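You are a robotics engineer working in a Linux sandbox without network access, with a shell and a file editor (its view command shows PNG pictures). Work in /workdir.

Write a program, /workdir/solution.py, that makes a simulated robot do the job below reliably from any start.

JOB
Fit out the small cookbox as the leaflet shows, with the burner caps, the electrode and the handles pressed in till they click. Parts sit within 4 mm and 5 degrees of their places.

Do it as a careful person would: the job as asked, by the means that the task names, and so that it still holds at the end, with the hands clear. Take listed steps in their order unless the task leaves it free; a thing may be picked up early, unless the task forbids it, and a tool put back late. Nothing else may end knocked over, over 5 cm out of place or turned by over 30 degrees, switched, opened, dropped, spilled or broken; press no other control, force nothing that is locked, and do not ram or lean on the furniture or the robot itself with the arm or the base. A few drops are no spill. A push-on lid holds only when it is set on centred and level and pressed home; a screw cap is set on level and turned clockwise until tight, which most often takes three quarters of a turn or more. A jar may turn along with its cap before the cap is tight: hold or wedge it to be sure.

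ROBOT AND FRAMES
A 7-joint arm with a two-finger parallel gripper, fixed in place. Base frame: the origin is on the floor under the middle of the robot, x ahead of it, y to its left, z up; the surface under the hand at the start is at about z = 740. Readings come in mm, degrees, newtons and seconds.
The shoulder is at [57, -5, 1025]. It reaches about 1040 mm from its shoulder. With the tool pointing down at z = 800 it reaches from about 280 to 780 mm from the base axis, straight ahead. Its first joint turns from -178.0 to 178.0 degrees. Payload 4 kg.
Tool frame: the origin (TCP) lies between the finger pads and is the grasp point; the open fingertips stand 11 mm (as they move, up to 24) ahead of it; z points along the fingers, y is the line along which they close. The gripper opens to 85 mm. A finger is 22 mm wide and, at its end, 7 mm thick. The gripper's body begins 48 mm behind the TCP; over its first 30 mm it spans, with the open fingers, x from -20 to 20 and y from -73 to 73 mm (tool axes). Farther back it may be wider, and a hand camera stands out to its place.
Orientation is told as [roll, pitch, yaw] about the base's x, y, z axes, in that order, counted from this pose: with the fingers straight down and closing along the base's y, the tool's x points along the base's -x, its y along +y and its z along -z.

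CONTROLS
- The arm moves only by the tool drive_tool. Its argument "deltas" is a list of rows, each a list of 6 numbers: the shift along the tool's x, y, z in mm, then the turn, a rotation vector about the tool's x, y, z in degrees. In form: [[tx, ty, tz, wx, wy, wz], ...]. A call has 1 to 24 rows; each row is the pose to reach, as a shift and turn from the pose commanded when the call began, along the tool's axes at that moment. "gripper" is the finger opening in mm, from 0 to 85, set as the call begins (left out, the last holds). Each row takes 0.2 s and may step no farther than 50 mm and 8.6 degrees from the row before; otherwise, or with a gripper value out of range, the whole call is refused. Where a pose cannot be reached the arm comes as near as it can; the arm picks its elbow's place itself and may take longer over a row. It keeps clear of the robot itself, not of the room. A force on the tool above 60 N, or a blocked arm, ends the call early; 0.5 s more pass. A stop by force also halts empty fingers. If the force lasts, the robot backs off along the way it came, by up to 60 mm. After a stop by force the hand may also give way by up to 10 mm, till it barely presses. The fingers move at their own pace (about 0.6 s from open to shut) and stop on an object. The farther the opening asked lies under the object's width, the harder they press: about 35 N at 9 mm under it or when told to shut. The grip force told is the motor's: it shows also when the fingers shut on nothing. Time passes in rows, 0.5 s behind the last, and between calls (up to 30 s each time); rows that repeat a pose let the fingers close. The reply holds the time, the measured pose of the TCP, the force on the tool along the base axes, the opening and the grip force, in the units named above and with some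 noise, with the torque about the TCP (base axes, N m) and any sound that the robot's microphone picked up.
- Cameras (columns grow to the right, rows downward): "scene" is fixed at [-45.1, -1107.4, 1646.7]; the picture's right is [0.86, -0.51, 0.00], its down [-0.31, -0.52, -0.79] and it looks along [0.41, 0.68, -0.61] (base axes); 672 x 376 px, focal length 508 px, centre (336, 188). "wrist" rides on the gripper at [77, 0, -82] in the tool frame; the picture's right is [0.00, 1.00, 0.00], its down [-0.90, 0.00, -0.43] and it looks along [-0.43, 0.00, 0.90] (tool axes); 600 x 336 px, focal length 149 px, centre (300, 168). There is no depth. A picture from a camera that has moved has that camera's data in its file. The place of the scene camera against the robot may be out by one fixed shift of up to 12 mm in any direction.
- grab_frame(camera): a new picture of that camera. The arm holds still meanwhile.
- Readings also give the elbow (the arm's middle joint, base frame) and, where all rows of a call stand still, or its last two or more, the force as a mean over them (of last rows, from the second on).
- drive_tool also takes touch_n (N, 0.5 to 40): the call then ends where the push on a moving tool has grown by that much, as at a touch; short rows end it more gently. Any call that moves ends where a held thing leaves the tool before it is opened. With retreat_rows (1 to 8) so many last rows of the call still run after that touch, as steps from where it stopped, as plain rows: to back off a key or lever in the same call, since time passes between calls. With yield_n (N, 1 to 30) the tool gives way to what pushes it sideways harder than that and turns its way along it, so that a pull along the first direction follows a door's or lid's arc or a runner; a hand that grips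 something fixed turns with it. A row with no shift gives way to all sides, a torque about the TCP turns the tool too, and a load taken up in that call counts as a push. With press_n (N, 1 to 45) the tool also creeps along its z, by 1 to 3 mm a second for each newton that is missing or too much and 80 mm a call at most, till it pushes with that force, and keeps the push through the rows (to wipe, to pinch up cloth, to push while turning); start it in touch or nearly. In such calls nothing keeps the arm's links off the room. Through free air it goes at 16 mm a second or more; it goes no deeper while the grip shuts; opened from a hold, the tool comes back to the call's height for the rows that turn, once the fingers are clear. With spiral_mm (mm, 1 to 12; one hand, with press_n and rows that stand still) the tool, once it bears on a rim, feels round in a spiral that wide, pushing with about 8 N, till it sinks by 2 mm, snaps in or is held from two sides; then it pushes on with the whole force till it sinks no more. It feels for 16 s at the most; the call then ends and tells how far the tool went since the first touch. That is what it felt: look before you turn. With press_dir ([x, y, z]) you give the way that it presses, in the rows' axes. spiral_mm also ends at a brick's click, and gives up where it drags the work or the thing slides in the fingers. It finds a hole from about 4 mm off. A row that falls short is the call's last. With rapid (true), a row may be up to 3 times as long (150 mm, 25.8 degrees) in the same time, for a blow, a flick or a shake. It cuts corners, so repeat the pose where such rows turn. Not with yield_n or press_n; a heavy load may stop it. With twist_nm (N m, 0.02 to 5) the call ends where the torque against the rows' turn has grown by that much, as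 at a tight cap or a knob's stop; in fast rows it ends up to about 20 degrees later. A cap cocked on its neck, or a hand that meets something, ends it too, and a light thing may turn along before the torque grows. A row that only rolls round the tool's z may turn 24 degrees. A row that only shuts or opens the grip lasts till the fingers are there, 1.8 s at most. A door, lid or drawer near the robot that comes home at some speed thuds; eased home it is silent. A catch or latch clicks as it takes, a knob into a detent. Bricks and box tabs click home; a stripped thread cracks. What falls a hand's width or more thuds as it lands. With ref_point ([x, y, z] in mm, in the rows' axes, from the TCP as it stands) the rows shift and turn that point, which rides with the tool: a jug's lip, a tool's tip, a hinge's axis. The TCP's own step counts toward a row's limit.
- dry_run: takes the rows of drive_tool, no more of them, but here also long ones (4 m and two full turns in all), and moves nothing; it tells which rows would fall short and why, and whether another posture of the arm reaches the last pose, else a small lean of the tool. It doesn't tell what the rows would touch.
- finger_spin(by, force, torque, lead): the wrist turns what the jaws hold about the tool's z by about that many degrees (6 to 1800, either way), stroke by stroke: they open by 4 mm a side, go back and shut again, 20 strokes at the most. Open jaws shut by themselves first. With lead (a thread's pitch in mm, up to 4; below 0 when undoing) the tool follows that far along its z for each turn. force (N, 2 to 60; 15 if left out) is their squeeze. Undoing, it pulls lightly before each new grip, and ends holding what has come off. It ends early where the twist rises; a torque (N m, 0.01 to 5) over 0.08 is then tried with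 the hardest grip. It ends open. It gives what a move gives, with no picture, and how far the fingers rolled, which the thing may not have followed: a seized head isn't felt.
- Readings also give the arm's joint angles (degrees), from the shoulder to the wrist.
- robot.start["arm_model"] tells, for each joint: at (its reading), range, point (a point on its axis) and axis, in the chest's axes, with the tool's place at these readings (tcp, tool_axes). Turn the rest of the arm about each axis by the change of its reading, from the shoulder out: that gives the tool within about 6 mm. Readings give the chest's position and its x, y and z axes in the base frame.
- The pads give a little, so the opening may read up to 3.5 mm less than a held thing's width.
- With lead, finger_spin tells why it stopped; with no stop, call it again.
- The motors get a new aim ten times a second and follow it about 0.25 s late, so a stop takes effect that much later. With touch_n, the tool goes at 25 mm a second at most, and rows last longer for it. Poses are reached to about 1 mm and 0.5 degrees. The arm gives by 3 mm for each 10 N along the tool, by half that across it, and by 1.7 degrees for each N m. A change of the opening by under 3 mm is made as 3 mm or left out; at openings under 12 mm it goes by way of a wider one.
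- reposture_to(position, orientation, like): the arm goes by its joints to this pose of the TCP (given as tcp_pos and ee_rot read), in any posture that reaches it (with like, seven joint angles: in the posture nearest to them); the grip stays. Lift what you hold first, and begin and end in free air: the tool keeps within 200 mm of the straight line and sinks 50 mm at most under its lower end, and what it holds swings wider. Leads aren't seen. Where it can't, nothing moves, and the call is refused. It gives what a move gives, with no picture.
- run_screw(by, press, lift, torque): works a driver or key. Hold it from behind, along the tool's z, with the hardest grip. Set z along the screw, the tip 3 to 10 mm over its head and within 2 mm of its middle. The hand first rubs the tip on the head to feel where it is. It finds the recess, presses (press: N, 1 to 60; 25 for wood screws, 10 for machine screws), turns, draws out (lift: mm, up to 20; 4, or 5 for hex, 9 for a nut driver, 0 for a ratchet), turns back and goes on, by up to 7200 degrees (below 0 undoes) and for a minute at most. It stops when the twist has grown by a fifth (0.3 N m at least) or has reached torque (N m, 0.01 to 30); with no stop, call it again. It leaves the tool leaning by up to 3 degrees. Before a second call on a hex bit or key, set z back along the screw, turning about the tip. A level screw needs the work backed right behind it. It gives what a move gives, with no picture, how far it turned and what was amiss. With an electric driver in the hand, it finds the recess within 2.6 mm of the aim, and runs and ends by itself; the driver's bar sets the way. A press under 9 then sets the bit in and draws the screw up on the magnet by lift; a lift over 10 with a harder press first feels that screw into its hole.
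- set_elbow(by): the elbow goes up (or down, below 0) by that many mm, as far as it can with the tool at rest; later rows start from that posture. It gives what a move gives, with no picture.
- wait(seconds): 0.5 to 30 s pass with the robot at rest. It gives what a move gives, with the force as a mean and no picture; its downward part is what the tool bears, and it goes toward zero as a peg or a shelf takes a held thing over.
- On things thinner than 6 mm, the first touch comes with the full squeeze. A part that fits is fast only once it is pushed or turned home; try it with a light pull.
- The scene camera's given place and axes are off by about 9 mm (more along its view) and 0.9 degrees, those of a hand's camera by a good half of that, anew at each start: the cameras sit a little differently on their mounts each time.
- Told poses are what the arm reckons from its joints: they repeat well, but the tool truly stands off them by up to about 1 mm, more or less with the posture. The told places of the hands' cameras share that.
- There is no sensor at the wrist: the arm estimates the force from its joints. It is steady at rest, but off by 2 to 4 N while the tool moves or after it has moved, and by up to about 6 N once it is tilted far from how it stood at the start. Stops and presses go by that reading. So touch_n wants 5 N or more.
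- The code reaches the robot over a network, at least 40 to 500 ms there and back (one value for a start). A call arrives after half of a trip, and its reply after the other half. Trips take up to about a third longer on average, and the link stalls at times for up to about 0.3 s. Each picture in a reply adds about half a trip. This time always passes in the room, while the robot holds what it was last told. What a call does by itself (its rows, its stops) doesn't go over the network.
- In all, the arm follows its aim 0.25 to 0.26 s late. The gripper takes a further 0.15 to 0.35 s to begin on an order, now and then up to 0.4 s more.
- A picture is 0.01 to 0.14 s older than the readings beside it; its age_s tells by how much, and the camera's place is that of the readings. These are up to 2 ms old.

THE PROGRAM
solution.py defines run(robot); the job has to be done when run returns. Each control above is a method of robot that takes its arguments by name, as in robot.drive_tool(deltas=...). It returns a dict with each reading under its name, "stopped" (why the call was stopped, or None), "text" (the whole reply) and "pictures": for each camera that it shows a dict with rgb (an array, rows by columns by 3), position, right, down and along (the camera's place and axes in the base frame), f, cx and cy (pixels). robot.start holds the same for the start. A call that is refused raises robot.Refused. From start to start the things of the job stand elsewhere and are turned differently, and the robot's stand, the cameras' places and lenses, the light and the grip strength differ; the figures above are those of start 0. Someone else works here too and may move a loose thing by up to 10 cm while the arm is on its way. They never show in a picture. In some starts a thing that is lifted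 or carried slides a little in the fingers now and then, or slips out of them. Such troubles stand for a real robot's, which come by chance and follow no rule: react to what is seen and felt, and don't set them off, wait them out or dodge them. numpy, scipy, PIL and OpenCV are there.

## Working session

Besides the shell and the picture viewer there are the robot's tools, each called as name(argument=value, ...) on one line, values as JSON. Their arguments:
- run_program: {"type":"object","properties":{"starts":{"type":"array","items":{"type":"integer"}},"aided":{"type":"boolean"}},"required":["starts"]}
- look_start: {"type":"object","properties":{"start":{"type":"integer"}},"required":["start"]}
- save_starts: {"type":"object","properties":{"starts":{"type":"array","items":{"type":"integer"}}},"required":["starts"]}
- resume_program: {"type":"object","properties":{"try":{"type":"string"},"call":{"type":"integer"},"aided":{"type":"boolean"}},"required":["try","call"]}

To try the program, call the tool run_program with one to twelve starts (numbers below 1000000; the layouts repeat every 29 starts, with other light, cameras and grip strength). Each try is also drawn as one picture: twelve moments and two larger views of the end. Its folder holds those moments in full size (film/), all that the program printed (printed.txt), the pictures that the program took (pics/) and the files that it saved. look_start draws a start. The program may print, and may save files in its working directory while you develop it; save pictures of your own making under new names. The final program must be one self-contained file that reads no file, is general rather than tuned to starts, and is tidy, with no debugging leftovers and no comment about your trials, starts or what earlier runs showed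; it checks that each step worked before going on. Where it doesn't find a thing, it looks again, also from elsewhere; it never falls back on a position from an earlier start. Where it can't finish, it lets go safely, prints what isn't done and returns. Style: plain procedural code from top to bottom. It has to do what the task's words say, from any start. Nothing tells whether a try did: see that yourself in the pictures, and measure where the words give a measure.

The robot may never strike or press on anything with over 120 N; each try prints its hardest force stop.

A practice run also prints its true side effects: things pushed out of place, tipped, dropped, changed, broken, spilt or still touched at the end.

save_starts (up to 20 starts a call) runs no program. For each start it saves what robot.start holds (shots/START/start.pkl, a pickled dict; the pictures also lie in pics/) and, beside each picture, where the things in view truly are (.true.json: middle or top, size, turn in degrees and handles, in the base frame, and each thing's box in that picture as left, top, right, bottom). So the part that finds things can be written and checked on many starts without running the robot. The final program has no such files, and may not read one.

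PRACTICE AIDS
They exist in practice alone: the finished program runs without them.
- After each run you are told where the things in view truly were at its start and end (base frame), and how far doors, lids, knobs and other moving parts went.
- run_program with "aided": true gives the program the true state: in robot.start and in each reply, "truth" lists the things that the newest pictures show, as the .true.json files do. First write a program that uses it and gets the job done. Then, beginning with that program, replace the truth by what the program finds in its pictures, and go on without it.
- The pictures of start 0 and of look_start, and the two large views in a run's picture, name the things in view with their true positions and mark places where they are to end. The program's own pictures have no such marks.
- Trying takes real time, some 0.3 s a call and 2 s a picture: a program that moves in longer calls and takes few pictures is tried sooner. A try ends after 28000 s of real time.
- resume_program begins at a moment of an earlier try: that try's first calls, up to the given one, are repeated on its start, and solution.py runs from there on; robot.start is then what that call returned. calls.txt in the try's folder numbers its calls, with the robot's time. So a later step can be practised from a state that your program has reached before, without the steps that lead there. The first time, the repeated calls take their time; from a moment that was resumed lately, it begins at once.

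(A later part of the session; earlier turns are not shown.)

View /workdir/v/m0.png

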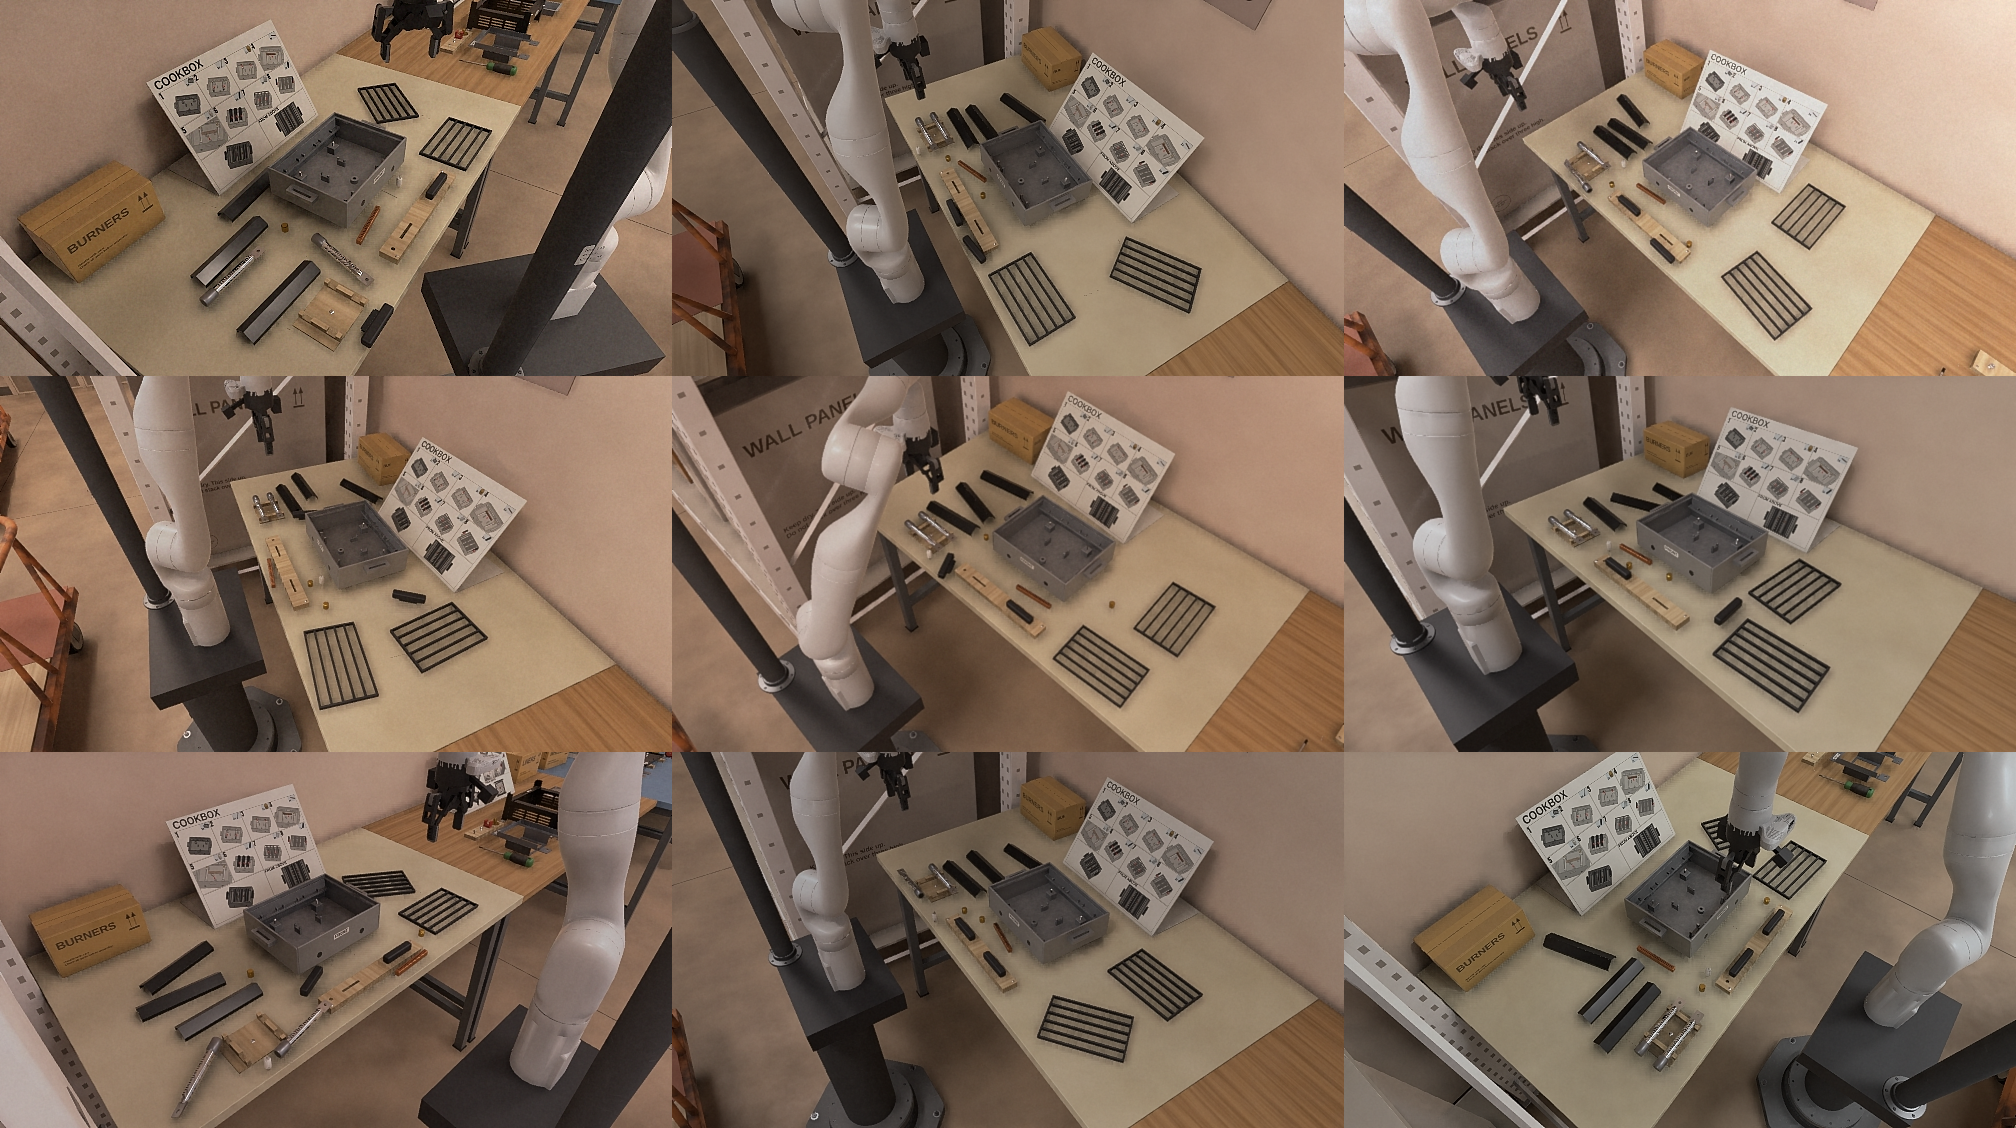

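```bash
cd /workdir && cat > lst.py <<'E'
import json,pickle
from collections import defaultdict
B=defaultdict(list)
for s in range(29):
    d=pickle.load(open(f'shots/{s}/start.pkl','rb'))
    T={}
    for c in ('scene','wrist'):
        for t in json.load(open(f'shots/{s}/pics/000_{c}.true.json'))['things']:
            T[(t['name'],tuple(t['centre']))]=t
    p=d['pictures']
    print('==',s,d['tcp_pos'],d['ee_rot'],d['chest position'][2],p['scene']['position'],p['scene']['f'],p['wrist']['f'],len(T))
    for k in sorted(T):
        t=T[k]; B[t['name']].append((s,t))
for n in B:
    print('##',n,{tuple(t['size']) for s,t in B[n]})
    for s in range(29):
        print(s,' | '.join('%d,%d,%d y%d t%d %d-%d'%(*t['centre'],t['yaw'],t['tilt'],*t['foot_top_z']) for q,t in B[n] if q==s))
E
python3 lst.py
```

```text
== 0 [450.3, 94.0, 1051.7] [-0.1, 0.0, 0.0] 1024.9 [  -45.1 -1107.4  1646.7] 508.5 148.6 14
== 1 [412.8, 202.3, 1097.7] [0.0, 0.0, 0.0] 1024.6 [-310.5  489.3 1454.9] 426.3 148.6 13
== 2 [277.4, 367.4, 1039.4] [0.1, -0.1, 0.1] 1024.7 [  95.2 -492.6 1692.2] 388.3 148.6 14
== 3 [356.4, 349.2, 1036.7] [0.0, 0.0, 0.0] 1024.7 [  81.9 -556.  1685. ] 373.1 148.6 13
== 4 [323.1, 327.3, 1055.8] [0.0, 0.0, 0.0] 1024.7 [ 159.2 -602.5 1474.1] 349.1 148.6 14
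== 5 [441.1, 130.7, 1099.0] [0.0, 0.0, 0.0] 1024.8 [ -80.5 -681.7 1899.8] 516.5 148.6 13
== 6 [391.0, 242.7, 1103.2] [0.1, 0.0, -0.1] 1024.9 [ -47.  -645.4 1449. ] 410.1 148.6 13
== 7 [434.9, -148.2, 1057.2] [0.0, 0.0, -0.1] 1024.8 [ -64.9  631.1 1445.2] 436.5 148.6 14
== 8 [367.6, 266.4, 1039.4] [0.0, 0.0, 0.0] 1024.8 [ -46.6 -988.5 1750.1] 516.5 148.6 13
== 9 [462.4, 88.4, 1021.8] [0.1, -0.1, 0.0] 1024.8 [ 213.4  617.4 1633.3] 404.5 148.6 14
== 10 [446.6, -310.0, 1058.6] [0.0, 0.0, 0.0] 1024.8 [ 325.5  703.7 1568.7] 385.0 148.6 14
== 11 [447.6, -104.9, 1102.3] [0.0, 0.0, 0.0] 1024.9 [ 390.7 -829.7 1592.7] 378.2 148.6 13
== 12 [457.4, 253.3, 1106.5] [0.0, 0.0, 0.0] 1024.9 [  -4.5 -666.6 1634.4] 394.3 148.6 13
== 13 [241.4, -391.5, 1017.1] [0.0, 0.0, 0.0] 1024.8 [ 636.7  389.4 2013.4] 516.5 148.6 14
== 14 [334.8, 315.3, 1024.9] [0.0, 0.0, 0.0] 1024.8 [ 128.2 -807.4 1949.7] 466.7 148.6 14
== 15 [503.9, 20.5, 1063.5] [-0.1, -0.1, 0.2] 1024.8 [  788.5 -1129.6  1994.2] 516.5 148.6 14
== 16 [444.1, -118.8, 1069.0] [0.0, 0.1, 0.0] 1024.8 [  31.7 -673.5 1423.9] 395.1 148.6 14
== 17 [495.7, 47.7, 1056.0] [0.0, 0.0, 0.0] 1024.9 [-373.3 -434.  1693.9] 391.7 148.6 13
== 18 [450.7, -302.7, 1061.4] [0.0, 0.2, 0.1] 1024.7 [-434.4 -612.6 1931.3] 493.8 148.6 15
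== 19 [538.8, 73.4, 1013.7] [0.1, 0.0, 0.0] 1024.8 [-296.6  354.2 1675.2] 350.7 148.6 14
== 20 [516.3, -127.3, 1039.7] [0.0, -0.1, 0.0] 1024.8 [ 155.3  828.1 2008.8] 516.5 148.6 14
== 21 [446.7, 309.8, 1032.8] [0.0, 0.0, 0.0] 1024.8 [ 342.9 -604.7 1655.9] 342.9 148.6 13
== 22 [475.4, -263.5, 1051.5] [0.0, 0.0, 0.0] 1024.7 [  -5.6 -697.2 1502.3] 425.8 148.6 13
== 23 [392.0, 239.8, 1119.9] [0.0, 0.0, 0.0] 1024.8 [ -27.2 -550.4 1677.8] 360.3 148.6 13
== 24 [356.9, 331.6, 1033.8] [0.0, 0.0, 0.0] 1024.7 [ 388.2 -545.9 1588.9] 440.7 148.6 14
== 25 [223.8, 358.7, 1019.2] [0.0, -0.1, -0.1] 1024.8 [ 200.2 -494.2 1571.5] 350.4 148.6 13
== 26 [349.6, -299.4, 1070.2] [0.0, 0.0, 0.1] 1024.7 [ 309.2 -881.8 1576.6] 370.3 148.6 13
== 27 [460.1, -2.7, 1071.2] [0.0, -0.1, 0.0] 1024.8 [  87.9  910.1 1523.3] 374.9 148.6 15
== 28 [470.3, -273.2, 1026.1] [-0.1, -0.1, 0.0] 1024.8 [-109.1  465.1 1506.2] 414.7 148.6 14
## burner cap {(16.0, 16.0, 18.0)}
0 410,169,749 y131 t0 740-757 | 437,119,749 y82 t0 740-757
1 340,481,749 y-159 t0 740-757
2 323,344,749 y-157 t0 740-757 | 356,158,749 y-123 t0 740-757
3 470,134,749 y132 t0 740-757 | 485,-194,749 y34 t0 740-757
4 346,57,749 y-180 t0 740-757 | 358,-37,749 y28 t0 740-757
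5 634,135,749 y78 t0 740-757 | 700,-295,749 y-113 t0 740-757
6 437,27,749 y-20 t0 740-757 | 483,-79,749 y165 t0 740-757
7 472,-170,749 y-104 t0 740-757 | 646,257,749 y-28 t0 740-757
8 443,60,749 y-123 t0 740-757 | 467,-2,749 y75 t0 740-757
9 437,228,749 y121 t0 740-757 | 454,-109,749 y105 t0 740-757
10 431,34,749 y-2 t0 740-757 | 433,-232,749 y-131 t0 740-757
11 505,-249,749 y136 t0 740-757
12 475,-48,749 y-66 t0 740-757 | 476,27,749 y-7 t0 740-757
13 7,-493,749 y115 t0 740-757 | 294,-319,749 y-140 t0 740-757
14 364,-7,749 y130 t0 740-757 | 428,294,749 y-33 t0 740-757
15 331,266,749 y-24 t0 740-757 | 599,67,749 y131 t0 740-757
16 509,-131,749 y-110 t0 740-757 | 515,-231,749 y-91 t0 740-757
17 214,-619,749 y-26 t0 740-757 | 384,-300,749 y149 t0 740-757
18 313,-335,749 y-41 t0 740-757 | 498,-81,749 y49 t0 740-757
19 197,395,749 y105 t0 740-757 | 370,224,749 y-43 t0 740-757
20 467,194,749 y55 t0 740-757 | 775,-189,749 y23 t0 740-757
21 418,-240,749 y9 t0 740-757 | 514,25,749 y10 t0 740-757
22 402,30,749 y-48 t0 740-757 | 433,-144,749 y-28 t0 740-757
23 452,-187,749 y-120 t0 740-757
24 235,321,749 y-122 t0 740-757 | 579,17,749 y-23 t0 740-757
25 406,280,749 y-6 t0 740-757 | 454,310,749 y-101 t0 740-757
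26 498,-28,749 y16 t0 740-757 | 642,-272,749 y60 t0 740-757
27 341,103,749 y-137 t0 740-757 | 378,26,749 y123 t0 740-757
28 421,155,749 y54 t0 740-757 | 484,-218,749 y-41 t0 740-757
## carry handle {(20.0, 90.0, 34.0)}
0 396,19,763 y0 t0 746-780 | 457,-274,757 y-69 t0 740-774
1 70,347,750 y46 t90 740-760 | 379,110,763 y45 t0 746-780
2 254,0,757 y-171 t0 740-774 | 255,133,757 y177 t0 740-774
3 412,-160,757 y-2 t0 740-774 | 446,19,763 y0 t0 746-780
4 437,370,757 y74 t0 740-774 | 575,-104,757 y53 t0 740-774
5 476,131,750 y-79 t90 740-760 | 496,-140,763 y0 t0 746-780
6 396,19,763 y0 t0 746-780 | 489,-271,757 y94 t0 740-774
7 446,-40,763 y0 t0 746-780 | 515,176,757 y-156 t0 740-774
8 396,-190,763 y0 t0 746-780 | 396,-31,763 y0 t0 746-780
9 396,-40,763 y0 t0 746-780 | 396,119,763 y0 t0 746-780
10 302,239,757 y-1 t0 740-774 | 392,-38,760 y132 t13 736-784
11 408,-184,757 y7 t0 740-774 | 518,-7,750 y7 t90 740-760
12 396,-31,763 y0 t0 746-780 | 419,-307,757 y-101 t0 740-774
13 216,-440,750 y83 t90 740-760 | 293,-267,763 y-45 t0 746-780
14 253,114,757 y175 t0 740-774 | 296,-40,763 y0 t0 746-780
15 258,179,757 y-139 t0 740-774 | 357,210,759 y112 t6 737-781
16 446,-140,763 y0 t0 746-780 | 673,241,757 y155 t0 740-774
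17 293,-267,763 y-45 t0 746-780 | 448,-230,757 y-143 t0 740-774
18 287,-273,763 y-45 t0 746-780 | 399,-161,763 y-45 t0 746-780
19 196,293,763 y45 t0 746-780 | 245,172,750 y-132 t90 740-760
20 445,-153,760 y78 t7 737-782 | 473,-48,757 y167 t0 740-774
21 446,-90,763 y0 t0 746-780 | 446,69,763 y0 t0 746-780
22 346,-40,763 y0 t0 746-780 | 346,119,763 y0 t0 746-780
23 345,-163,750 y56 t90 740-760 | 416,-29,757 y163 t0 740-774
24 450,110,763 y45 t0 746-780 | 450,188,757 y20 t0 740-774
25 396,10,763 y0 t0 746-780 | 396,169,763 y0 t0 746-780
26 446,19,763 y0 t0 746-780 | 494,-233,759 y-134 t8 737-782
27 296,219,763 y0 t0 746-780 | 312,-30,757 y97 t0 740-774
28 346,69,763 y0 t0 746-780 | 407,21,757 y11 t0 740-774
## crossover tube {(117.0, 12.0, 14.0)}
0 453,-10,747 y-69 t0 740-754
1 311,295,747 y143 t0 740-754
2 368,260,747 y-69 t0 740-754
3 533,18,747 y-84 t0 740-754
4 253,145,747 y-98 t0 740-754
5 571,-122,747 y96 t0 740-754
6 482,55,747 y-84 t0 740-754
7 413,-58,747 y92 t0 740-754
8 479,-97,747 y80 t0 740-754
9 582,233,747 y3 t0 740-754
10 308,-62,747 y-83 t0 740-754
11 511,91,747 y-76 t0 740-754
12 460,-197,747 y-94 t0 740-754
13 367,-305,747 y-127 t0 740-754
14 368,127,747 y-109 t0 740-754
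15 213,338,747 y-162 t0 740-754
16 494,77,747 y-110 t0 740-754
17 308,-327,747 y-135 t0 740-754
18 753,-325,747 y36 t0 740-754
19 109,400,747 y-126 t0 740-754
20 486,71,747 y-89 t0 740-754
21 516,-114,747 y-89 t0 740-754
22 
23 418,95,747 y-92 t0 740-754
24 358,299,747 y-43 t0 740-754
25 468,161,747 y73 t0 740-754
26 506,69,747 y-60 t0 740-754
27 372,203,747 y78 t0 740-754
28 297,29,747 y93 t0 740-754
## short burner {(24.0, 165.0, 24.0)}
0 389,365,754 y-166 t33 735-774 | 453,269,759 y180 t1 745-772
1 226,376,750 y123 t2 736-765 | 235,596,750 y-136 t2 736-765
2 299,469,759 y180 t1 745-772 | 353,469,759 y180 t1 745-772
3 414,245,751 y-6 t49 732-769 | 503,269,759 y180 t1 745-772
4 299,469,759 y180 t1 745-772 | 353,469,759 y180 t1 745-772
5 499,269,759 y180 t1 745-772 | 553,269,759 y180 t1 745-772
6 399,269,759 y180 t1 745-772 | 453,269,759 y180 t1 745-772
7 426,271,756 y-169 t3 740-772 | 471,490,752 y31 t31 730-773
8 363,270,750 y0 t2 736-765 | 453,219,759 y180 t1 745-772
9 399,369,759 y180 t1 745-772 | 453,369,759 y180 t1 745-772
10 349,319,759 y180 t1 745-772 | 403,319,759 y180 t1 745-772
11 449,269,759 y180 t1 745-772 | 503,269,759 y180 t1 745-772
12 399,219,759 y180 t1 745-772 | 453,219,759 y180 t1 745-772
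13 472,-92,759 y135 t1 745-772 | 510,-130,759 y135 t1 745-772
14 298,323,759 y1 t9 738-779 | 353,369,759 y180 t1 745-772
15 49,535,752 y49 t12 732-771 | 92,401,759 y-135 t1 745-772
16 449,269,759 y180 t1 745-772 | 503,269,759 y180 t1 745-772
17 472,-92,759 y135 t1 745-772 | 510,-130,759 y135 t1 745-772
18 578,14,759 y135 t1 745-772 | 616,-24,759 y135 t1 745-772
19 22,472,759 y-135 t1 745-772 | 60,510,759 y-135 t1 745-772
20 399,319,759 y180 t1 745-772 | 453,319,759 y180 t1 745-772
21 449,319,759 y180 t1 745-772 | 503,319,759 y180 t1 745-772
22 349,369,759 y180 t1 745-772 | 403,369,759 y180 t1 745-772
23 349,369,759 y180 t1 745-772 | 403,369,759 y180 t1 745-772
24 163,401,759 y-135 t1 745-772 | 201,440,759 y-135 t1 745-772
25 353,332,750 y176 t2 736-765 | 385,549,751 y25 t13 733-770
26 408,346,750 y-6 t2 736-765 | 503,269,759 y180 t1 745-772
27 267,542,750 y180 t11 734-767 | 353,469,759 y180 t1 745-772
28 349,319,759 y180 t1 745-772 | 403,319,759 y180 t1 745-772
## short heat tent {(44.0, 194.0, 25.0)}
0 528,258,752 y-166 t0 740-765 | 649,278,752 y12 t0 740-765 | 797,265,752 y23 t0 740-765
1 159,510,752 y42 t0 740-765 | 303,601,752 y46 t0 740-765 | 475,550,752 y49 t0 740-765
2 420,448,752 y-2 t0 740-765 | 491,432,752 y2 t0 740-765 | 648,433,752 y-166 t0 740-765
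3 599,278,752 y0 t0 740-765 | 665,273,752 y3 t0 740-765 | 754,358,752 y166 t0 740-765
4 417,508,752 y3 t0 740-765 | 498,575,752 y-178 t0 740-765 | 696,459,752 y22 t0 740-765
5 619,273,752 y6 t0 740-765 | 715,275,752 y-14 t0 740-765 | 848,261,752 y-171 t0 740-765
6 540,278,752 y-5 t0 740-765 | 658,249,752 y-160 t0 740-765 | 774,194,752 y-179 t0 740-765
7 592,370,752 y1 t0 740-765 | 690,411,752 y-6 t0 740-765 | 787,372,752 y15 t0 740-765
8 517,198,752 y4 t0 740-765 | 605,206,752 y1 t0 740-765 | 742,174,752 y8 t0 740-765
9 532,394,752 y0 t0 740-765 | 611,366,752 y0 t0 740-765 | 754,338,752 y-75 t0 740-765
10 490,338,752 y-1 t0 740-765 | 588,305,752 y3 t0 740-765 | 690,298,752 y-18 t0 740-765
11 587,314,752 y0 t0 740-765 | 671,298,752 y4 t0 740-765 | 799,359,752 y135 t0 740-765
12 519,264,752 y5 t0 740-765 | 617,217,752 y17 t0 740-765 | 739,304,752 y-7 t0 740-765
13 560,-183,752 y-55 t0 740-765 | 661,-252,752 y-45 t0 740-765 | 737,-320,752 y-28 t0 740-765
14 441,465,752 y6 t0 740-765 | 526,383,752 y1 t0 740-765 | 653,456,752 y-166 t0 740-765
15 205,499,752 y44 t0 740-765 | 277,540,752 y48 t0 740-765 | 375,647,752 y135 t0 740-765
16 585,238,752 y170 t0 740-765 | 750,222,752 y5 t0 740-765 | 825,205,752 y3 t0 740-765
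17 579,-345,752 y51 t0 740-765 | 653,-197,752 y-46 t0 740-765 | 770,-290,752 y163 t0 740-765
18 662,-110,752 y132 t0 740-765 | 751,-124,752 y-47 t0 740-765 | 874,-224,752 y4 t0 740-765
19 132,555,752 y36 t0 740-765 | 166,640,752 y41 t0 740-765 | 296,725,752 y-96 t0 740-765
20 521,329,752 y2 t0 740-765 | 631,331,752 y-20 t0 740-765 | 822,389,752 y-164 t0 740-765
21 586,338,752 y1 t0 740-765 | 667,334,752 y1 t0 740-765 | 806,242,752 y-96 t0 740-765
22 403,171,752 y180 t0 740-765 | 577,375,752 y-28 t0 740-765 | 771,405,752 y-7 t0 740-765
23 462,364,752 y2 t0 740-765 | 559,372,752 y7 t0 740-765 | 707,392,752 y38 t0 740-765
24 278,472,752 y-148 t0 740-765 | 335,536,752 y43 t0 740-765 | 394,672,752 y-140 t0 740-765
25 542,441,752 y2 t0 740-765 | 622,441,752 y0 t0 740-765 | 764,383,752 y-86 t0 740-765
26 570,272,752 y-3 t0 740-765 | 733,256,752 y-1 t0 740-765 | 867,339,752 y-9 t0 740-765
27 419,474,752 y-9 t0 740-765 | 520,515,752 y-10 t0 740-765 | 637,505,752 y7 t0 740-765
28 474,299,752 y-2 t0 740-765 | 548,291,752 y0 t0 740-765 | 777,245,752 y-75 t0 740-765
## small cookbox {(332.0, 218.0, 92.0)}
0 619,-59,786 y-90 t0 740-832
1 479,325,786 y-45 t0 740-832
2 519,141,786 y-90 t0 740-832
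3 
4 519,141,786 y-90 t0 740-832
5 
6 
7 669,41,786 y-90 t0 740-832
8 
9 619,41,786 y-90 t0 740-832
10 569,-9,786 y-90 t0 740-832
11 669,-59,786 y-90 t0 740-832
12 
13 396,-479,786 y-135 t0 740-832
14 519,41,786 y-90 t0 740-832
15 479,325,786 y-45 t0 740-832
16 669,-59,786 y-90 t0 740-832
17 
18 502,-373,786 y-135 t0 740-832
19 409,396,786 y-45 t0 740-832
20 619,-9,786 y-90 t0 740-832
21 
22 569,41,786 y-90 t0 740-832
23 569,41,786 y-90 t0 740-832
24 550,325,786 y-45 t0 740-832
25 
26 
27 519,141,786 y-90 t0 740-832
28 569,-9,786 y-90 t0 740-832
## small grate {(133.0, 205.0, 10.0)}
0 436,-461,745 y-22 t0 740-750 | 678,-434,745 y-8 t0 740-750
1 562,-24,745 y45 t0 740-750 | 807,106,745 y93 t0 740-750
2 325,-176,745 y2 t0 740-750 | 643,-278,745 y-147 t0 740-750
3 521,-434,745 y-10 t0 740-750 | 812,-382,745 y-90 t0 740-750
4 325,-205,745 y171 t0 740-750 | 587,-230,745 y95 t0 740-750
5 535,-386,745 y4 t0 740-750 | 786,-441,745 y93 t0 740-750
6 456,-415,745 y4 t0 740-750 | 682,-328,745 y-94 t0 740-750
7 511,-299,745 y0 t0 740-750 | 729,-274,745 y-32 t0 740-750
8 485,-465,745 y38 t0 740-750 | 719,-449,745 y-175 t0 740-750
9 464,-263,745 y175 t0 740-750 | 687,-315,745 y150 t0 740-750
10 407,-373,745 y170 t0 740-750 | 637,-327,745 y-3 t0 740-750
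11 480,-384,745 y-3 t0 740-750 | 718,-396,745 y-25 t0 740-750
12 475,-484,745 y-6 t0 740-750 | 697,-451,745 y179 t0 740-750
13 55,-581,745 y-45 t0 740-750 | 222,-775,745 y111 t0 740-750
14 351,-285,745 y7 t0 740-750 | 521,-290,745 y2 t0 740-750
15 681,-113,745 y39 t0 740-750 | 816,156,745 y43 t0 740-750
16 479,-399,745 y-1 t0 740-750 | 692,-351,745 y64 t0 740-750
17 40,-594,745 y-41 t0 740-750 | 189,-795,745 y-140 t0 740-750
18 170,-477,745 y130 t0 740-750 | 343,-647,745 y129 t0 740-750
19 560,16,745 y21 t0 740-750 | 773,264,745 y153 t0 740-750
20 457,-309,745 y172 t0 740-750 | 683,-338,745 y-83 t0 740-750
21 502,-387,745 y179 t0 740-750 | 716,-328,745 y17 t0 740-750
22 440,-285,745 y-178 t0 740-750 | 646,-305,745 y-28 t0 740-750
23 395,-360,745 y10 t0 740-750 | 582,-326,745 y-170 t0 740-750
24 689,-86,745 y42 t0 740-750 | 814,153,745 y32 t0 740-750
25 451,-225,745 y1 t0 740-750 | 668,-231,745 y180 t0 740-750
26 495,-439,745 y-173 t0 740-750 | 756,-421,745 y36 t0 740-750
27 348,-174,745 y-2 t0 740-750 | 604,-226,745 y94 t0 740-750
28 431,-427,745 y2 t0 740-750 | 680,-343,745 y92 t0 740-750
## spark electrode {(14.0, 14.0, 40.0)}
0 476,72,760 y-43 t0 740-780
1 422,189,760 y-163 t0 740-780
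2 249,411,760 y-22 t0 740-780
3 549,165,760 y-61 t0 740-780
4 378,47,760 y-170 t0 740-780
5 462,197,760 y135 t0 740-780
6 444,120,760 y-36 t0 740-780
7 401,381,760 y-72 t0 740-780
8 352,70,760 y-95 t0 740-780
9 449,187,760 y130 t0 740-780
10 422,161,760 y-10 t0 740-780
11 415,-1,760 y73 t0 740-780
12 440,81,760 y179 t0 740-780
13 155,-479,760 y26 t0 740-780
14 553,248,760 y-10 t0 740-780
15 411,157,760 y-161 t0 740-780
16 532,454,760 y102 t0 740-780
17 351,-150,760 y91 t0 740-780
18 536,38,760 y90 t0 740-780
19 317,277,760 y-140 t0 740-780
20 429,207,760 y-165 t0 740-780
21 475,176,760 y175 t0 740-780
22 403,-53,760 y76 t0 740-780
23 306,290,760 y-135 t0 740-780
24 277,342,760 y11 t0 740-780
25 433,432,764 y-49 t0 744-784
26 492,159,760 y-8 t0 740-780
27 366,327,760 y-112 t0 740-780
28 600,350,760 y4 t0 740-780
## cookbox leaflet {(420.0, 193.0, 265.0)}
0 
1 
2 
3 
4 
5 
6 
7 
8 
9 
10 
11 
12 
13 
14 
15 
16 
17 
18 689,-593,873 y-131 t0 740-1005
19 
20 
21 
22 
23 
24 
25 
26 
27 751,105,873 y-91 t0 740-1005
28 
```

```bash
cd /workdir && cat > base.py <<'E'
import numpy as np, pickle, time, os
from scipy.spatial.transform import Rotation as Rot
R0 = np.diag([-1.0, 1.0, -1.0])
S = {}
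def rz(a): return Rot.from_euler('z', a, degrees=True).as_matrix()
def ry(a): return Rot.from_euler('y', a, degrees=True).as_matrix()
def rx(a): return Rot.from_euler('x', a, degrees=True).as_matrix()
def note(r):
    S['r'] = r
    S['p'] = np.array(r['tcp_pos'], float)
    S['R'] = Rot.from_euler('xyz', r['ee_rot'], degrees=True).as_matrix() @ R0
    return r
def init(robot):
    S['robot'] = robot; S['n'] = 0
    note(robot.start)
def move(p=None, R=None, step=45, turn=8, hold=0, **kw):
    p = S['p'] if p is None else np.array(p, float)
    R = S['R'] if R is None else R
    while True:
        d = S['R'].T @ (p - S['p'])
        w = Rot.from_matrix(S['R'].T @ R).as_rotvec(degrees=True)
        n = int(max(1, np.ceil(np.linalg.norm(d) / step), np.ceil(np.linalg.norm(w) / turn)))
        rows = [list(np.r_[d, w] * (i + 1) / n) for i in range(n)]
        rows += [rows[-1]] * hold
        r = note(S['robot'].drive_tool(deltas=[[float(x) for x in q] for q in rows[:24]], **kw))
        if n <= 24 or r['stopped']:
            return r
def snap(name, cam='wrist'):
    r = S['robot'].grab_frame(camera=cam)
    pic = dict(r['pictures'][cam]); pic['tcp'] = S['p']; pic['R'] = S['R']; pic['truth'] = r.get('truth'); pic['gap']=S['r']['finger_gap']
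    pickle.dump(pic, open('%s.pkl' % name, 'wb'))
    return r
E
cat > exp.py <<'E'
def run(robot):
    init(robot)
    print(os.getcwd(), os.listdir('.'))
    t=time.time()
    r=move([500,100,1050],R0); print(r['text'], list(r.keys()), list(r['pictures'].keys()), time.time()-t)
    r=snap('a0'); print(r['text'], list(r.keys()), time.time()-t)
    # leaflet
    c=np.array([751,105,873.]); lean=np.degrees(np.arctan2(193,265))
    up=np.array([np.sin(np.radians(lean)),0,np.cos(np.radians(lean))]); n=np.array([-up[2],0,up[0]])
    R=ry(-(90-lean)+10)@rz(180)@R0
    move([550,100,1080],rz(90)@R0)
    r=move([550,100,1080],rz(179)@R0); print(r['text'])
    R=ry(-(90-lean)-10)@rz(180)@R0
    k=0
    for u,ys in ((90,(150,50,-50,-150)),(0,(-150,-50,50,150)),):
        for y in ys:
            cam=c+up*(u+20)+np.array([0,y,0])+n*135
            p=cam-R@np.array([77,0,-82.])
            r=move(p,R,hold=1); print(k,p,r['tcp_pos'],r['ee_rot'],r['stopped'],r['ft_force'],r['joint angles'])
            snap('l%d'%k); k+=1
    R=ry(-(90-lean)+10)@rz(180)@R0
    for y in (100,-100):
        cam=c+up*(20)+np.array([0,y,0])+n*150
        p=cam-R@np.array([77,0,-82.])
        r=move(p,R,hold=1); print(k,p,r['tcp_pos'],r['ee_rot'],r['stopped'],r['ft_force'])
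        snap('l%d'%k); k+=1
    print(time.time()-t)
E
cat base.py exp.py > solution.py
```

```text
(no output)
```

run_program(starts=[27], aided=true)

```text
start 27: the program ran to its end; ended at 13 s after 24 calls; force stops 0; side effects: none; picture: runs/004_start27/film.png
truly, at the start (base frame, mm): short burner middle [267.0, 542.0, 750.0], turned 180.0 degrees; small grate middle [348.0, -174.0, 745.0], turned -2.0 degrees; short burner middle [353.0, 469.0, 759.0], turned 180.0 degrees; small grate middle [604.0, -226.0, 745.0], turned 94.0 degrees; short heat tent middle [419.0, 474.0, 752.0], turned -9.0 degrees; short heat tent middle [520.0, 515.0, 752.0], turned -10.0 degrees; short heat tent middle [637.0, 505.0, 752.0], turned 7.0 degrees; crossover tube middle [372.0, 203.0, 747.0], turned 78.0 degrees; burner cap middle [341.0, 103.0, 749.0], turned -137.0 degrees; burner cap middle [378.0, 26.0, 749.0], turned 123.0 degrees; carry handle middle [296.0, 219.0, 763.0], turned 0.0 degrees; carry handle middle [312.0, -30.0, 757.0], turned 97.0 degrees; spark electrode middle [366.0, 327.0, 760.0], turned -112.0 degrees; small cookbox middle [519.0, 141.0, 786.0], turned -90.0 degrees; cookbox leaflet middle [751.0, 105.0, 873.0], turned -91.0 degrees
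truly, at the end (base frame, mm): short burner middle [267.0, 542.0, 750.0], turned 180.0 degrees; small grate middle [348.0, -174.0, 745.0], turned -2.0 degrees; short burner middle [353.0, 469.0, 759.0], turned 180.0 degrees; small grate middle [604.0, -226.0, 745.0], turned 94.0 degrees; short heat tent middle [419.0, 474.0, 752.0], turned -9.0 degrees; short heat tent middle [520.0, 515.0, 752.0], turned -10.0 degrees; short heat tent middle [637.0, 505.0, 752.0], turned 7.0 degrees; crossover tube middle [372.0, 203.0, 747.0], turned 78.0 degrees; burner cap middle [341.0, 103.0, 749.0], turned -137.0 degrees; burner cap middle [378.0, 26.0, 749.0], turned 123.0 degrees; carry handle middle [296.0, 219.0, 763.0], turned 0.0 degrees; carry handle middle [312.0, -30.0, 757.0], turned 97.0 degrees; spark electrode middle [366.0, 327.0, 760.0], turned -112.0 degrees; small cookbox middle [519.0, 141.0, 786.0], turned -90.0 degrees; cookbox leaflet middle [751.0, 105.0, 873.0], turned -91.0 degrees
5.0]
joints allow a turn about the tool's z of: [350.0, -60.0]
chest position: [-0.0, -0.1, 1024.8]
chest axes: [[1.0, 0.0, 0.0], [0.0, 1.0, 0.0], [0.0, 0.0, 1.0]] ['stopped', 'text', 't', 'tcp_pos', 'ee_rot', 'ft_force', 'ft_torque', 'finger_gap', 'finger_force', 'joint angles', 'elbow', "joints allow a turn about the tool's z of", 'chest position', 'chest axes', 'truth', 'pictures'] [] 0.8094518184661865
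taken ['stopped', 'text', 'taken', 'truth', 'pictures'] 1.781898021697998
t: 4.4
tcp_pos: [530.2, 100.4, 1068.6]
ee_rot: [0.1, -0.3, 57.0]
ft_force: [0.5, -0.3, 0.4]
ft_torque: [-0.04, 0.05, -0.06]
finger_gap: 85.1
finger_force: 0.1
joint angles: [-20.8, 62.1, -112.0, 71.1, 67.7, 117.3, 175.6]
elbow: [400.0, -144.1, 1227.2]
out of reach, approached as far as the arm can: row 1 (row 1: joint 6, 7 at its end (1 is at the shoulder); short by 2.0 mm and 7.0 degrees)
joints allow a turn about the tool's z of: [360.0, 0.0]
chest position: [-0.0, -0.1, 1024.8]
chest axes: [[1.0, 0.0, 0.0], [0.0, 1.0, 0.0], [0.0, 0.0, 1.0]]
0 [746.45832263 255.         936.1945701 ] [530.0, 100.8, 1067.3] [-0.6, -0.5, 57.0] None [-0.3, -1.4, 1.1] [-21.0, 62.0, -111.9, 72.0, 67.9, 116.9, 175.2]
1 [746.45832263 155.         936.1945701 ] [530.4, 102.2, 1066.4] [-0.6, -0.5, 57.5] None [-0.4, 0.2, 0.5] [-20.8, 62.1, -111.9, 72.0, 68.0, 116.8, 175.6]
2 [746.45832263  55.         936.1945701 ] [530.4, 102.3, 1065.6] [-1.1, -0.2, 57.5] None [-0.2, -0.6, 1.3] [-20.7, 62.0, -111.6, 72.4, 68.2, 116.8, 175.4]
3 [746.45832263 -45.         936.1945701 ] [530.8, 101.5, 1064.2] [-1.5, 0.0, 58.0] None [0.6, -0.2, 0.7] [-20.4, 62.6, -112.5, 72.7, 69.2, 117.5, 175.4]
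4 [693.4739115  -45.         863.44395377] [531.0, 101.2, 1063.4] [-1.5, 0.0, 58.0] None [1.0, -0.9, 1.1] [-20.5, 62.6, -112.3, 72.8, 69.2, 117.4, 175.4]
5 [693.4739115   55.         863.44395377] [530.8, 101.3, 1062.2] [-2.2, -0.2, 58.5] None [0.9, 0.3, 1.1] [-20.7, 62.6, -112.4, 73.8, 69.6, 117.0, 175.4]
6 [693.4739115  155.         863.44395377] [530.3, 102.4, 1060.3] [-2.6, 0.1, 59.0] None [1.2, 0.1, 0.8] [-20.5, 62.6, -112.2, 74.3, 69.8, 116.9, 175.5]
7 [693.4739115  255.         863.44395377] [530.7, 103.6, 1058.4] [-3.0, 0.4, 59.5] None [0.5, -0.9, 1.1] [-19.9, 63.1, -112.7, 74.6, 70.6, 117.5, 175.4]
8 [642.96669926 205.         864.9978622 ] [530.3, 104.3, 1057.6] [-3.5, 0.3, 59.8] None [0.2, 0.1, 0.4]
9 [642.96669926   5.         864.9978622 ] [530.5, 104.8, 1055.6] [-3.9, 0.5, 60.3] None [0.9, -0.8, 0.5]
19.182111263275146
```

```bash
cd /workdir && head -c 1500 runs/004_start27/printed.txt; ls runs/004_start27; cat runs/004_start27/calls.txt | head; cat > exp.py <<'E'
def run(robot):
    init(robot)
    t=time.time()
    r=move([500,100,1000],R0)
    c=np.array([751,105,873.]); lean=np.degrees(np.arctan2(193,265))
    up=np.array([np.sin(np.radians(lean)),0,np.cos(np.radians(lean))]); n=np.array([-up[2],0,up[0]])
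    move([550,100,1000],rz(-90)@R0)
    r=move([550,100,1000],rz(-179)@R0); print(r['text'])
    R=ry(-(90-lean)-10)@rz(180)@R0
    k=0
    for u,ys in ((90,(150,50,-50,-150)),(10,(-150,-50,50,150)),):
        for y in ys:
            cam=c+up*(u+20)+np.array([0,y,0])+n*125
            p=cam-R@np.array([77,0,-82.])
            r=move(p,R,hold=1); print(k,p,r['tcp_pos'],r['ee_rot'],r['stopped'],r['ft_force'],r['joint angles'])
            snap('l%d'%k); k+=1
    R=ry(-(90-lean)+10)@rz(180)@R0
    for y in (100,-100):
        cam=c+up*(20)+np.array([0,y,0])+n*150
        p=cam-R@np.array([77,0,-82.])
        r=move(p,R,hold=1); print(k,p,r['tcp_pos'],r['ee_rot'],r['stopped'],r['ft_force'])
        snap('l%d'%k); k+=1
    print(time.time()-t)
E
cat base.py exp.py > solution.py
```

```text
/workdir/runs/004_start27 ['.link', 'solution.py', 'printed.txt', 'pics']
t: 1.2
tcp_pos: [500.0, 100.2, 1049.7]
ee_rot: [-0.2, 0.1, -0.1]
ft_force: [0.6, 0.2, 0.2]
ft_torque: [-0.15, 0.02, -0.1]
finger_gap: 85.1
finger_force: 0.1
joint angles: [-25.4, 34.5, -68.3, 79.8, 31.9, 86.7, 139.0]
elbow: [267.0, -109.1, 1375.0]
joints allow a turn about the tool's z of: [350.0, -60.0]
chest position: [-0.0, -0.1, 1024.8]
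chest axes: [[1.0, 0.0, 0.0], [0.0, 1.0, 0.0], [0.0, 0.0, 1.0]] ['stopped', 'text', 't', 'tcp_pos', 'ee_rot', 'ft_force', 'ft_torque', 'finger_gap', 'finger_force', 'joint angles', 'elbow', "joints allow a turn about the tool's z of", 'chest position', 'chest axes', 'truth', 'pictures'] [] 0.8094518184661865
taken ['stopped', 'text', 'taken', 'truth', 'pictures'] 1.781898021697998
t: 4.4
tcp_pos: [530.2, 100.4, 1068.6]
ee_rot: [0.1, -0.3, 57.0]
ft_force: [0.5, -0.3, 0.4]
ft_torque: [-0.04, 0.05, -0.06]
finger_gap: 85.1
finger_force: 0.1
joint angles: [-20.8, 62.1, -112.0, 71.1, 67.7, 117.3, 175.6]
elbow: [400.0, -144.1, 1227.2]
out of reach, approached as far as the arm can: row 1 (row 1: joint 6, 7 at its end (1 is at the shoulder); short by 2.0 mm and 7.0 degrees)
joints allow a turn about the tool's z of: [360.0, 0.0]
chest position: [-0.0, -0.1, 1024.8]
chest axes: [[1.0, 0.0, 0.0], [0.0, 1.0, 0.0], [0.0, 0.0, 1.0]]
0 [746.45832263 255.         936.1945701 ] [530.0, 100.8, 1067.3] [-0.6, -0.5, 57.0] None [-0.3, -1.4, 1.1] [-21.0, 62.0, -111.9, 72.0, 67.9, 116.9, a0.pkl
calls.txt
film
film.png
l0.pkl
l1.pkl
l2.pkl
l3.pkl
l4.pkl
l5.pkl
l6.pkl
l7.pkl
l8.pkl
l9.pkl
pics
printed.txt
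solution.py
1 1.2 s drive_tool
2 1.3 s grab_frame
3 3.6 s drive_tool
4 4.4 s drive_tool
5 5.2 s drive_tool
6 5.2 s grab_frame
7 6.0 s drive_tool
8 6.0 s grab_frame
9 6.8 s drive_tool
10 6.9 s grab_frame
```

run_program(starts=[27], aided=true)

```text
start 27: the program ran to its end; ended at 27 s after 23 calls; force stops 0; side effects: none; picture: runs/005_start27/film.png
truly, at the start (base frame, mm): short burner middle [267.0, 542.0, 750.0], turned 180.0 degrees; small grate middle [348.0, -174.0, 745.0], turned -2.0 degrees; short burner middle [353.0, 469.0, 759.0], turned 180.0 degrees; small grate middle [604.0, -226.0, 745.0], turned 94.0 degrees; short heat tent middle [419.0, 474.0, 752.0], turned -9.0 degrees; short heat tent middle [520.0, 515.0, 752.0], turned -10.0 degrees; short heat tent middle [637.0, 505.0, 752.0], turned 7.0 degrees; crossover tube middle [372.0, 203.0, 747.0], turned 78.0 degrees; burner cap middle [341.0, 103.0, 749.0], turned -137.0 degrees; burner cap middle [378.0, 26.0, 749.0], turned 123.0 degrees; carry handle middle [296.0, 219.0, 763.0], turned 0.0 degrees; carry handle middle [312.0, -30.0, 757.0], turned 97.0 degrees; spark electrode middle [366.0, 327.0, 760.0], turned -112.0 degrees; small cookbox middle [519.0, 141.0, 786.0], turned -90.0 degrees; cookbox leaflet middle [751.0, 105.0, 873.0], turned -91.0 degrees
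truly, at the end (base frame, mm): short burner middle [267.0, 542.0, 750.0], turned 180.0 degrees; small grate middle [348.0, -174.0, 745.0], turned -2.0 degrees; short burner middle [353.0, 469.0, 759.0], turned 180.0 degrees; small grate middle [604.0, -226.0, 745.0], turned 94.0 degrees; short heat tent middle [419.0, 474.0, 752.0], turned -9.0 degrees; short heat tent middle [520.0, 515.0, 752.0], turned -10.0 degrees; short heat tent middle [637.0, 505.0, 752.0], turned 7.0 degrees; crossover tube middle [372.0, 203.0, 747.0], turned 78.0 degrees; burner cap middle [341.0, 103.0, 749.0], turned -137.0 degrees; burner cap middle [378.0, 26.0, 749.0], turned 123.0 degrees; carry handle middle [296.0, 219.0, 763.0], turned 0.0 degrees; carry handle middle [312.0, -30.0, 757.0], turned 97.0 degrees; spark electrode middle [366.0, 327.0, 760.0], turned -112.0 degrees; cookbox leaflet middle [761.0, 103.0, 873.0], turned -91.0 degrees; small cookbox middle [519.0, 141.0, 786.0], turned -90.0 degrees
t: 7.2
tcp_pos: [549.8, 100.8, 1000.3]
ee_rot: [0.2, 0.2, -179.0]
ft_force: [0.1, -0.5, 0.9]
ft_torque: [-0.03, -0.05, -0.06]
finger_gap: 85.1
finger_force: 0.0
joint angles: [0.2, 29.4, -18.9, 77.5, 9.8, 74.5, -18.4]
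elbow: [264.9, -5.1, 1392.2]
joints allow a turn about the tool's z of: [210.0, -230.0]
chest position: [-0.0, -0.1, 1024.8]
chest axes: [[1.0, 0.0, 0.0], [0.0, 1.0, 0.0], [0.0, 0.0, 1.0]]
0 [754.54172445 255.         930.30741331] [754.1, 254.6, 929.2] [-0.1, 63.9, 179.9] None [-2.5, -1.2, 2.6] [67.8, 63.5, 65.8, 99.3, 30.6, -18.0, -86.7]
1 [754.54172445 155.         930.30741331] [755.0, 155.6, 931.2] [-0.4, 63.8, 179.7] None [-1.7, -1.0, 0.5] [60.4, 62.7, 69.2, 108.2, 30.5, -33.7, -81.4]
2 [754.54172445  55.         930.30741331] [754.3, 54.8, 930.1] [0.9, 64.0, -179.2] None [-1.8, -0.6, 0.3] [49.7, 63.0, 71.2, 113.3, 32.2, -48.2, -76.5]
3 [754.54172445 -45.         930.30741331] [754.2, -44.9, 929.7] [0.0, 63.8, -179.8] None [-1.0, -0.7, 0.1] [35.9, 63.0, 71.5, 113.4, 36.6, -60.8, -73.4]
4 [707.4444701  -45.         865.64019879] [707.3, -45.0, 865.9] [-0.8, 64.2, 179.0] None [-1.8, -1.2, 0.4] [35.7, 70.9, 67.6, 122.8, 25.0, -71.2, -66.9]
5 [707.4444701   55.         865.64019879] [708.2, 56.2, 865.7] [0.5, 64.0, -179.7] None [-0.5, -1.3, -0.1] [50.7, 69.8, 66.4, 122.2, 19.2, -57.0, -69.3]
6 [707.4444701  155.         865.64019879] [707.4, 153.0, 865.4] [0.3, 63.7, -179.5] None [-1.5, -2.0, 0.0] [62.9, 69.2, 65.3, 117.3, 15.4, -41.7, -72.4]
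7 [707.4444701  255.         865.64019879] [706.5, 255.2, 865.6] [-0.1, 63.7, 179.9] None [-1.3, -1.7, 0.8] [72.4, 69.6, 63.8, 107.7, 11.3, -23.9, -74.8]
8 [642.96669926 205.         864.9978622 ] [643.1, 206.1, 865.4] [0.0, 44.1, 179.9] None [-1.1, -2.2, 1.4]
9 [642.96669926   5.         864.9978622 ] [642.9, 4.1, 863.8] [-0.1, 44.2, -180.0] None [-0.4, -0.6, 1.2]
25.889729738235474
```

```bash
cd /workdir && cat > mont.py <<'E'
import sys,pickle,cv2,numpy as np
def load(f): return pickle.load(open(f,'rb'))
def mont(ims,cols,out):
    h=max(i.shape[0] for i in ims); w=max(i.shape[1] for i in ims)
    rows=(len(ims)+cols-1)//cols
    M=np.zeros((h*rows,w*cols,3),np.uint8)
    for k,i in enumerate(ims): M[k//cols*h:k//cols*h+i.shape[0],k%cols*w:k%cols*w+i.shape[1]]=i
    cv2.imwrite(out,M[...,::-1])
def up(a,f): return cv2.resize(a,None,fx=f,fy=f,interpolation=cv2.INTER_CUBIC)
E
python3 -c "
from mont import *
mont([load('runs/005_start27/l%d.pkl'%k)['rgb'] for k in range(10)],3,'v/a.png')"
```

```text
(no output)
```

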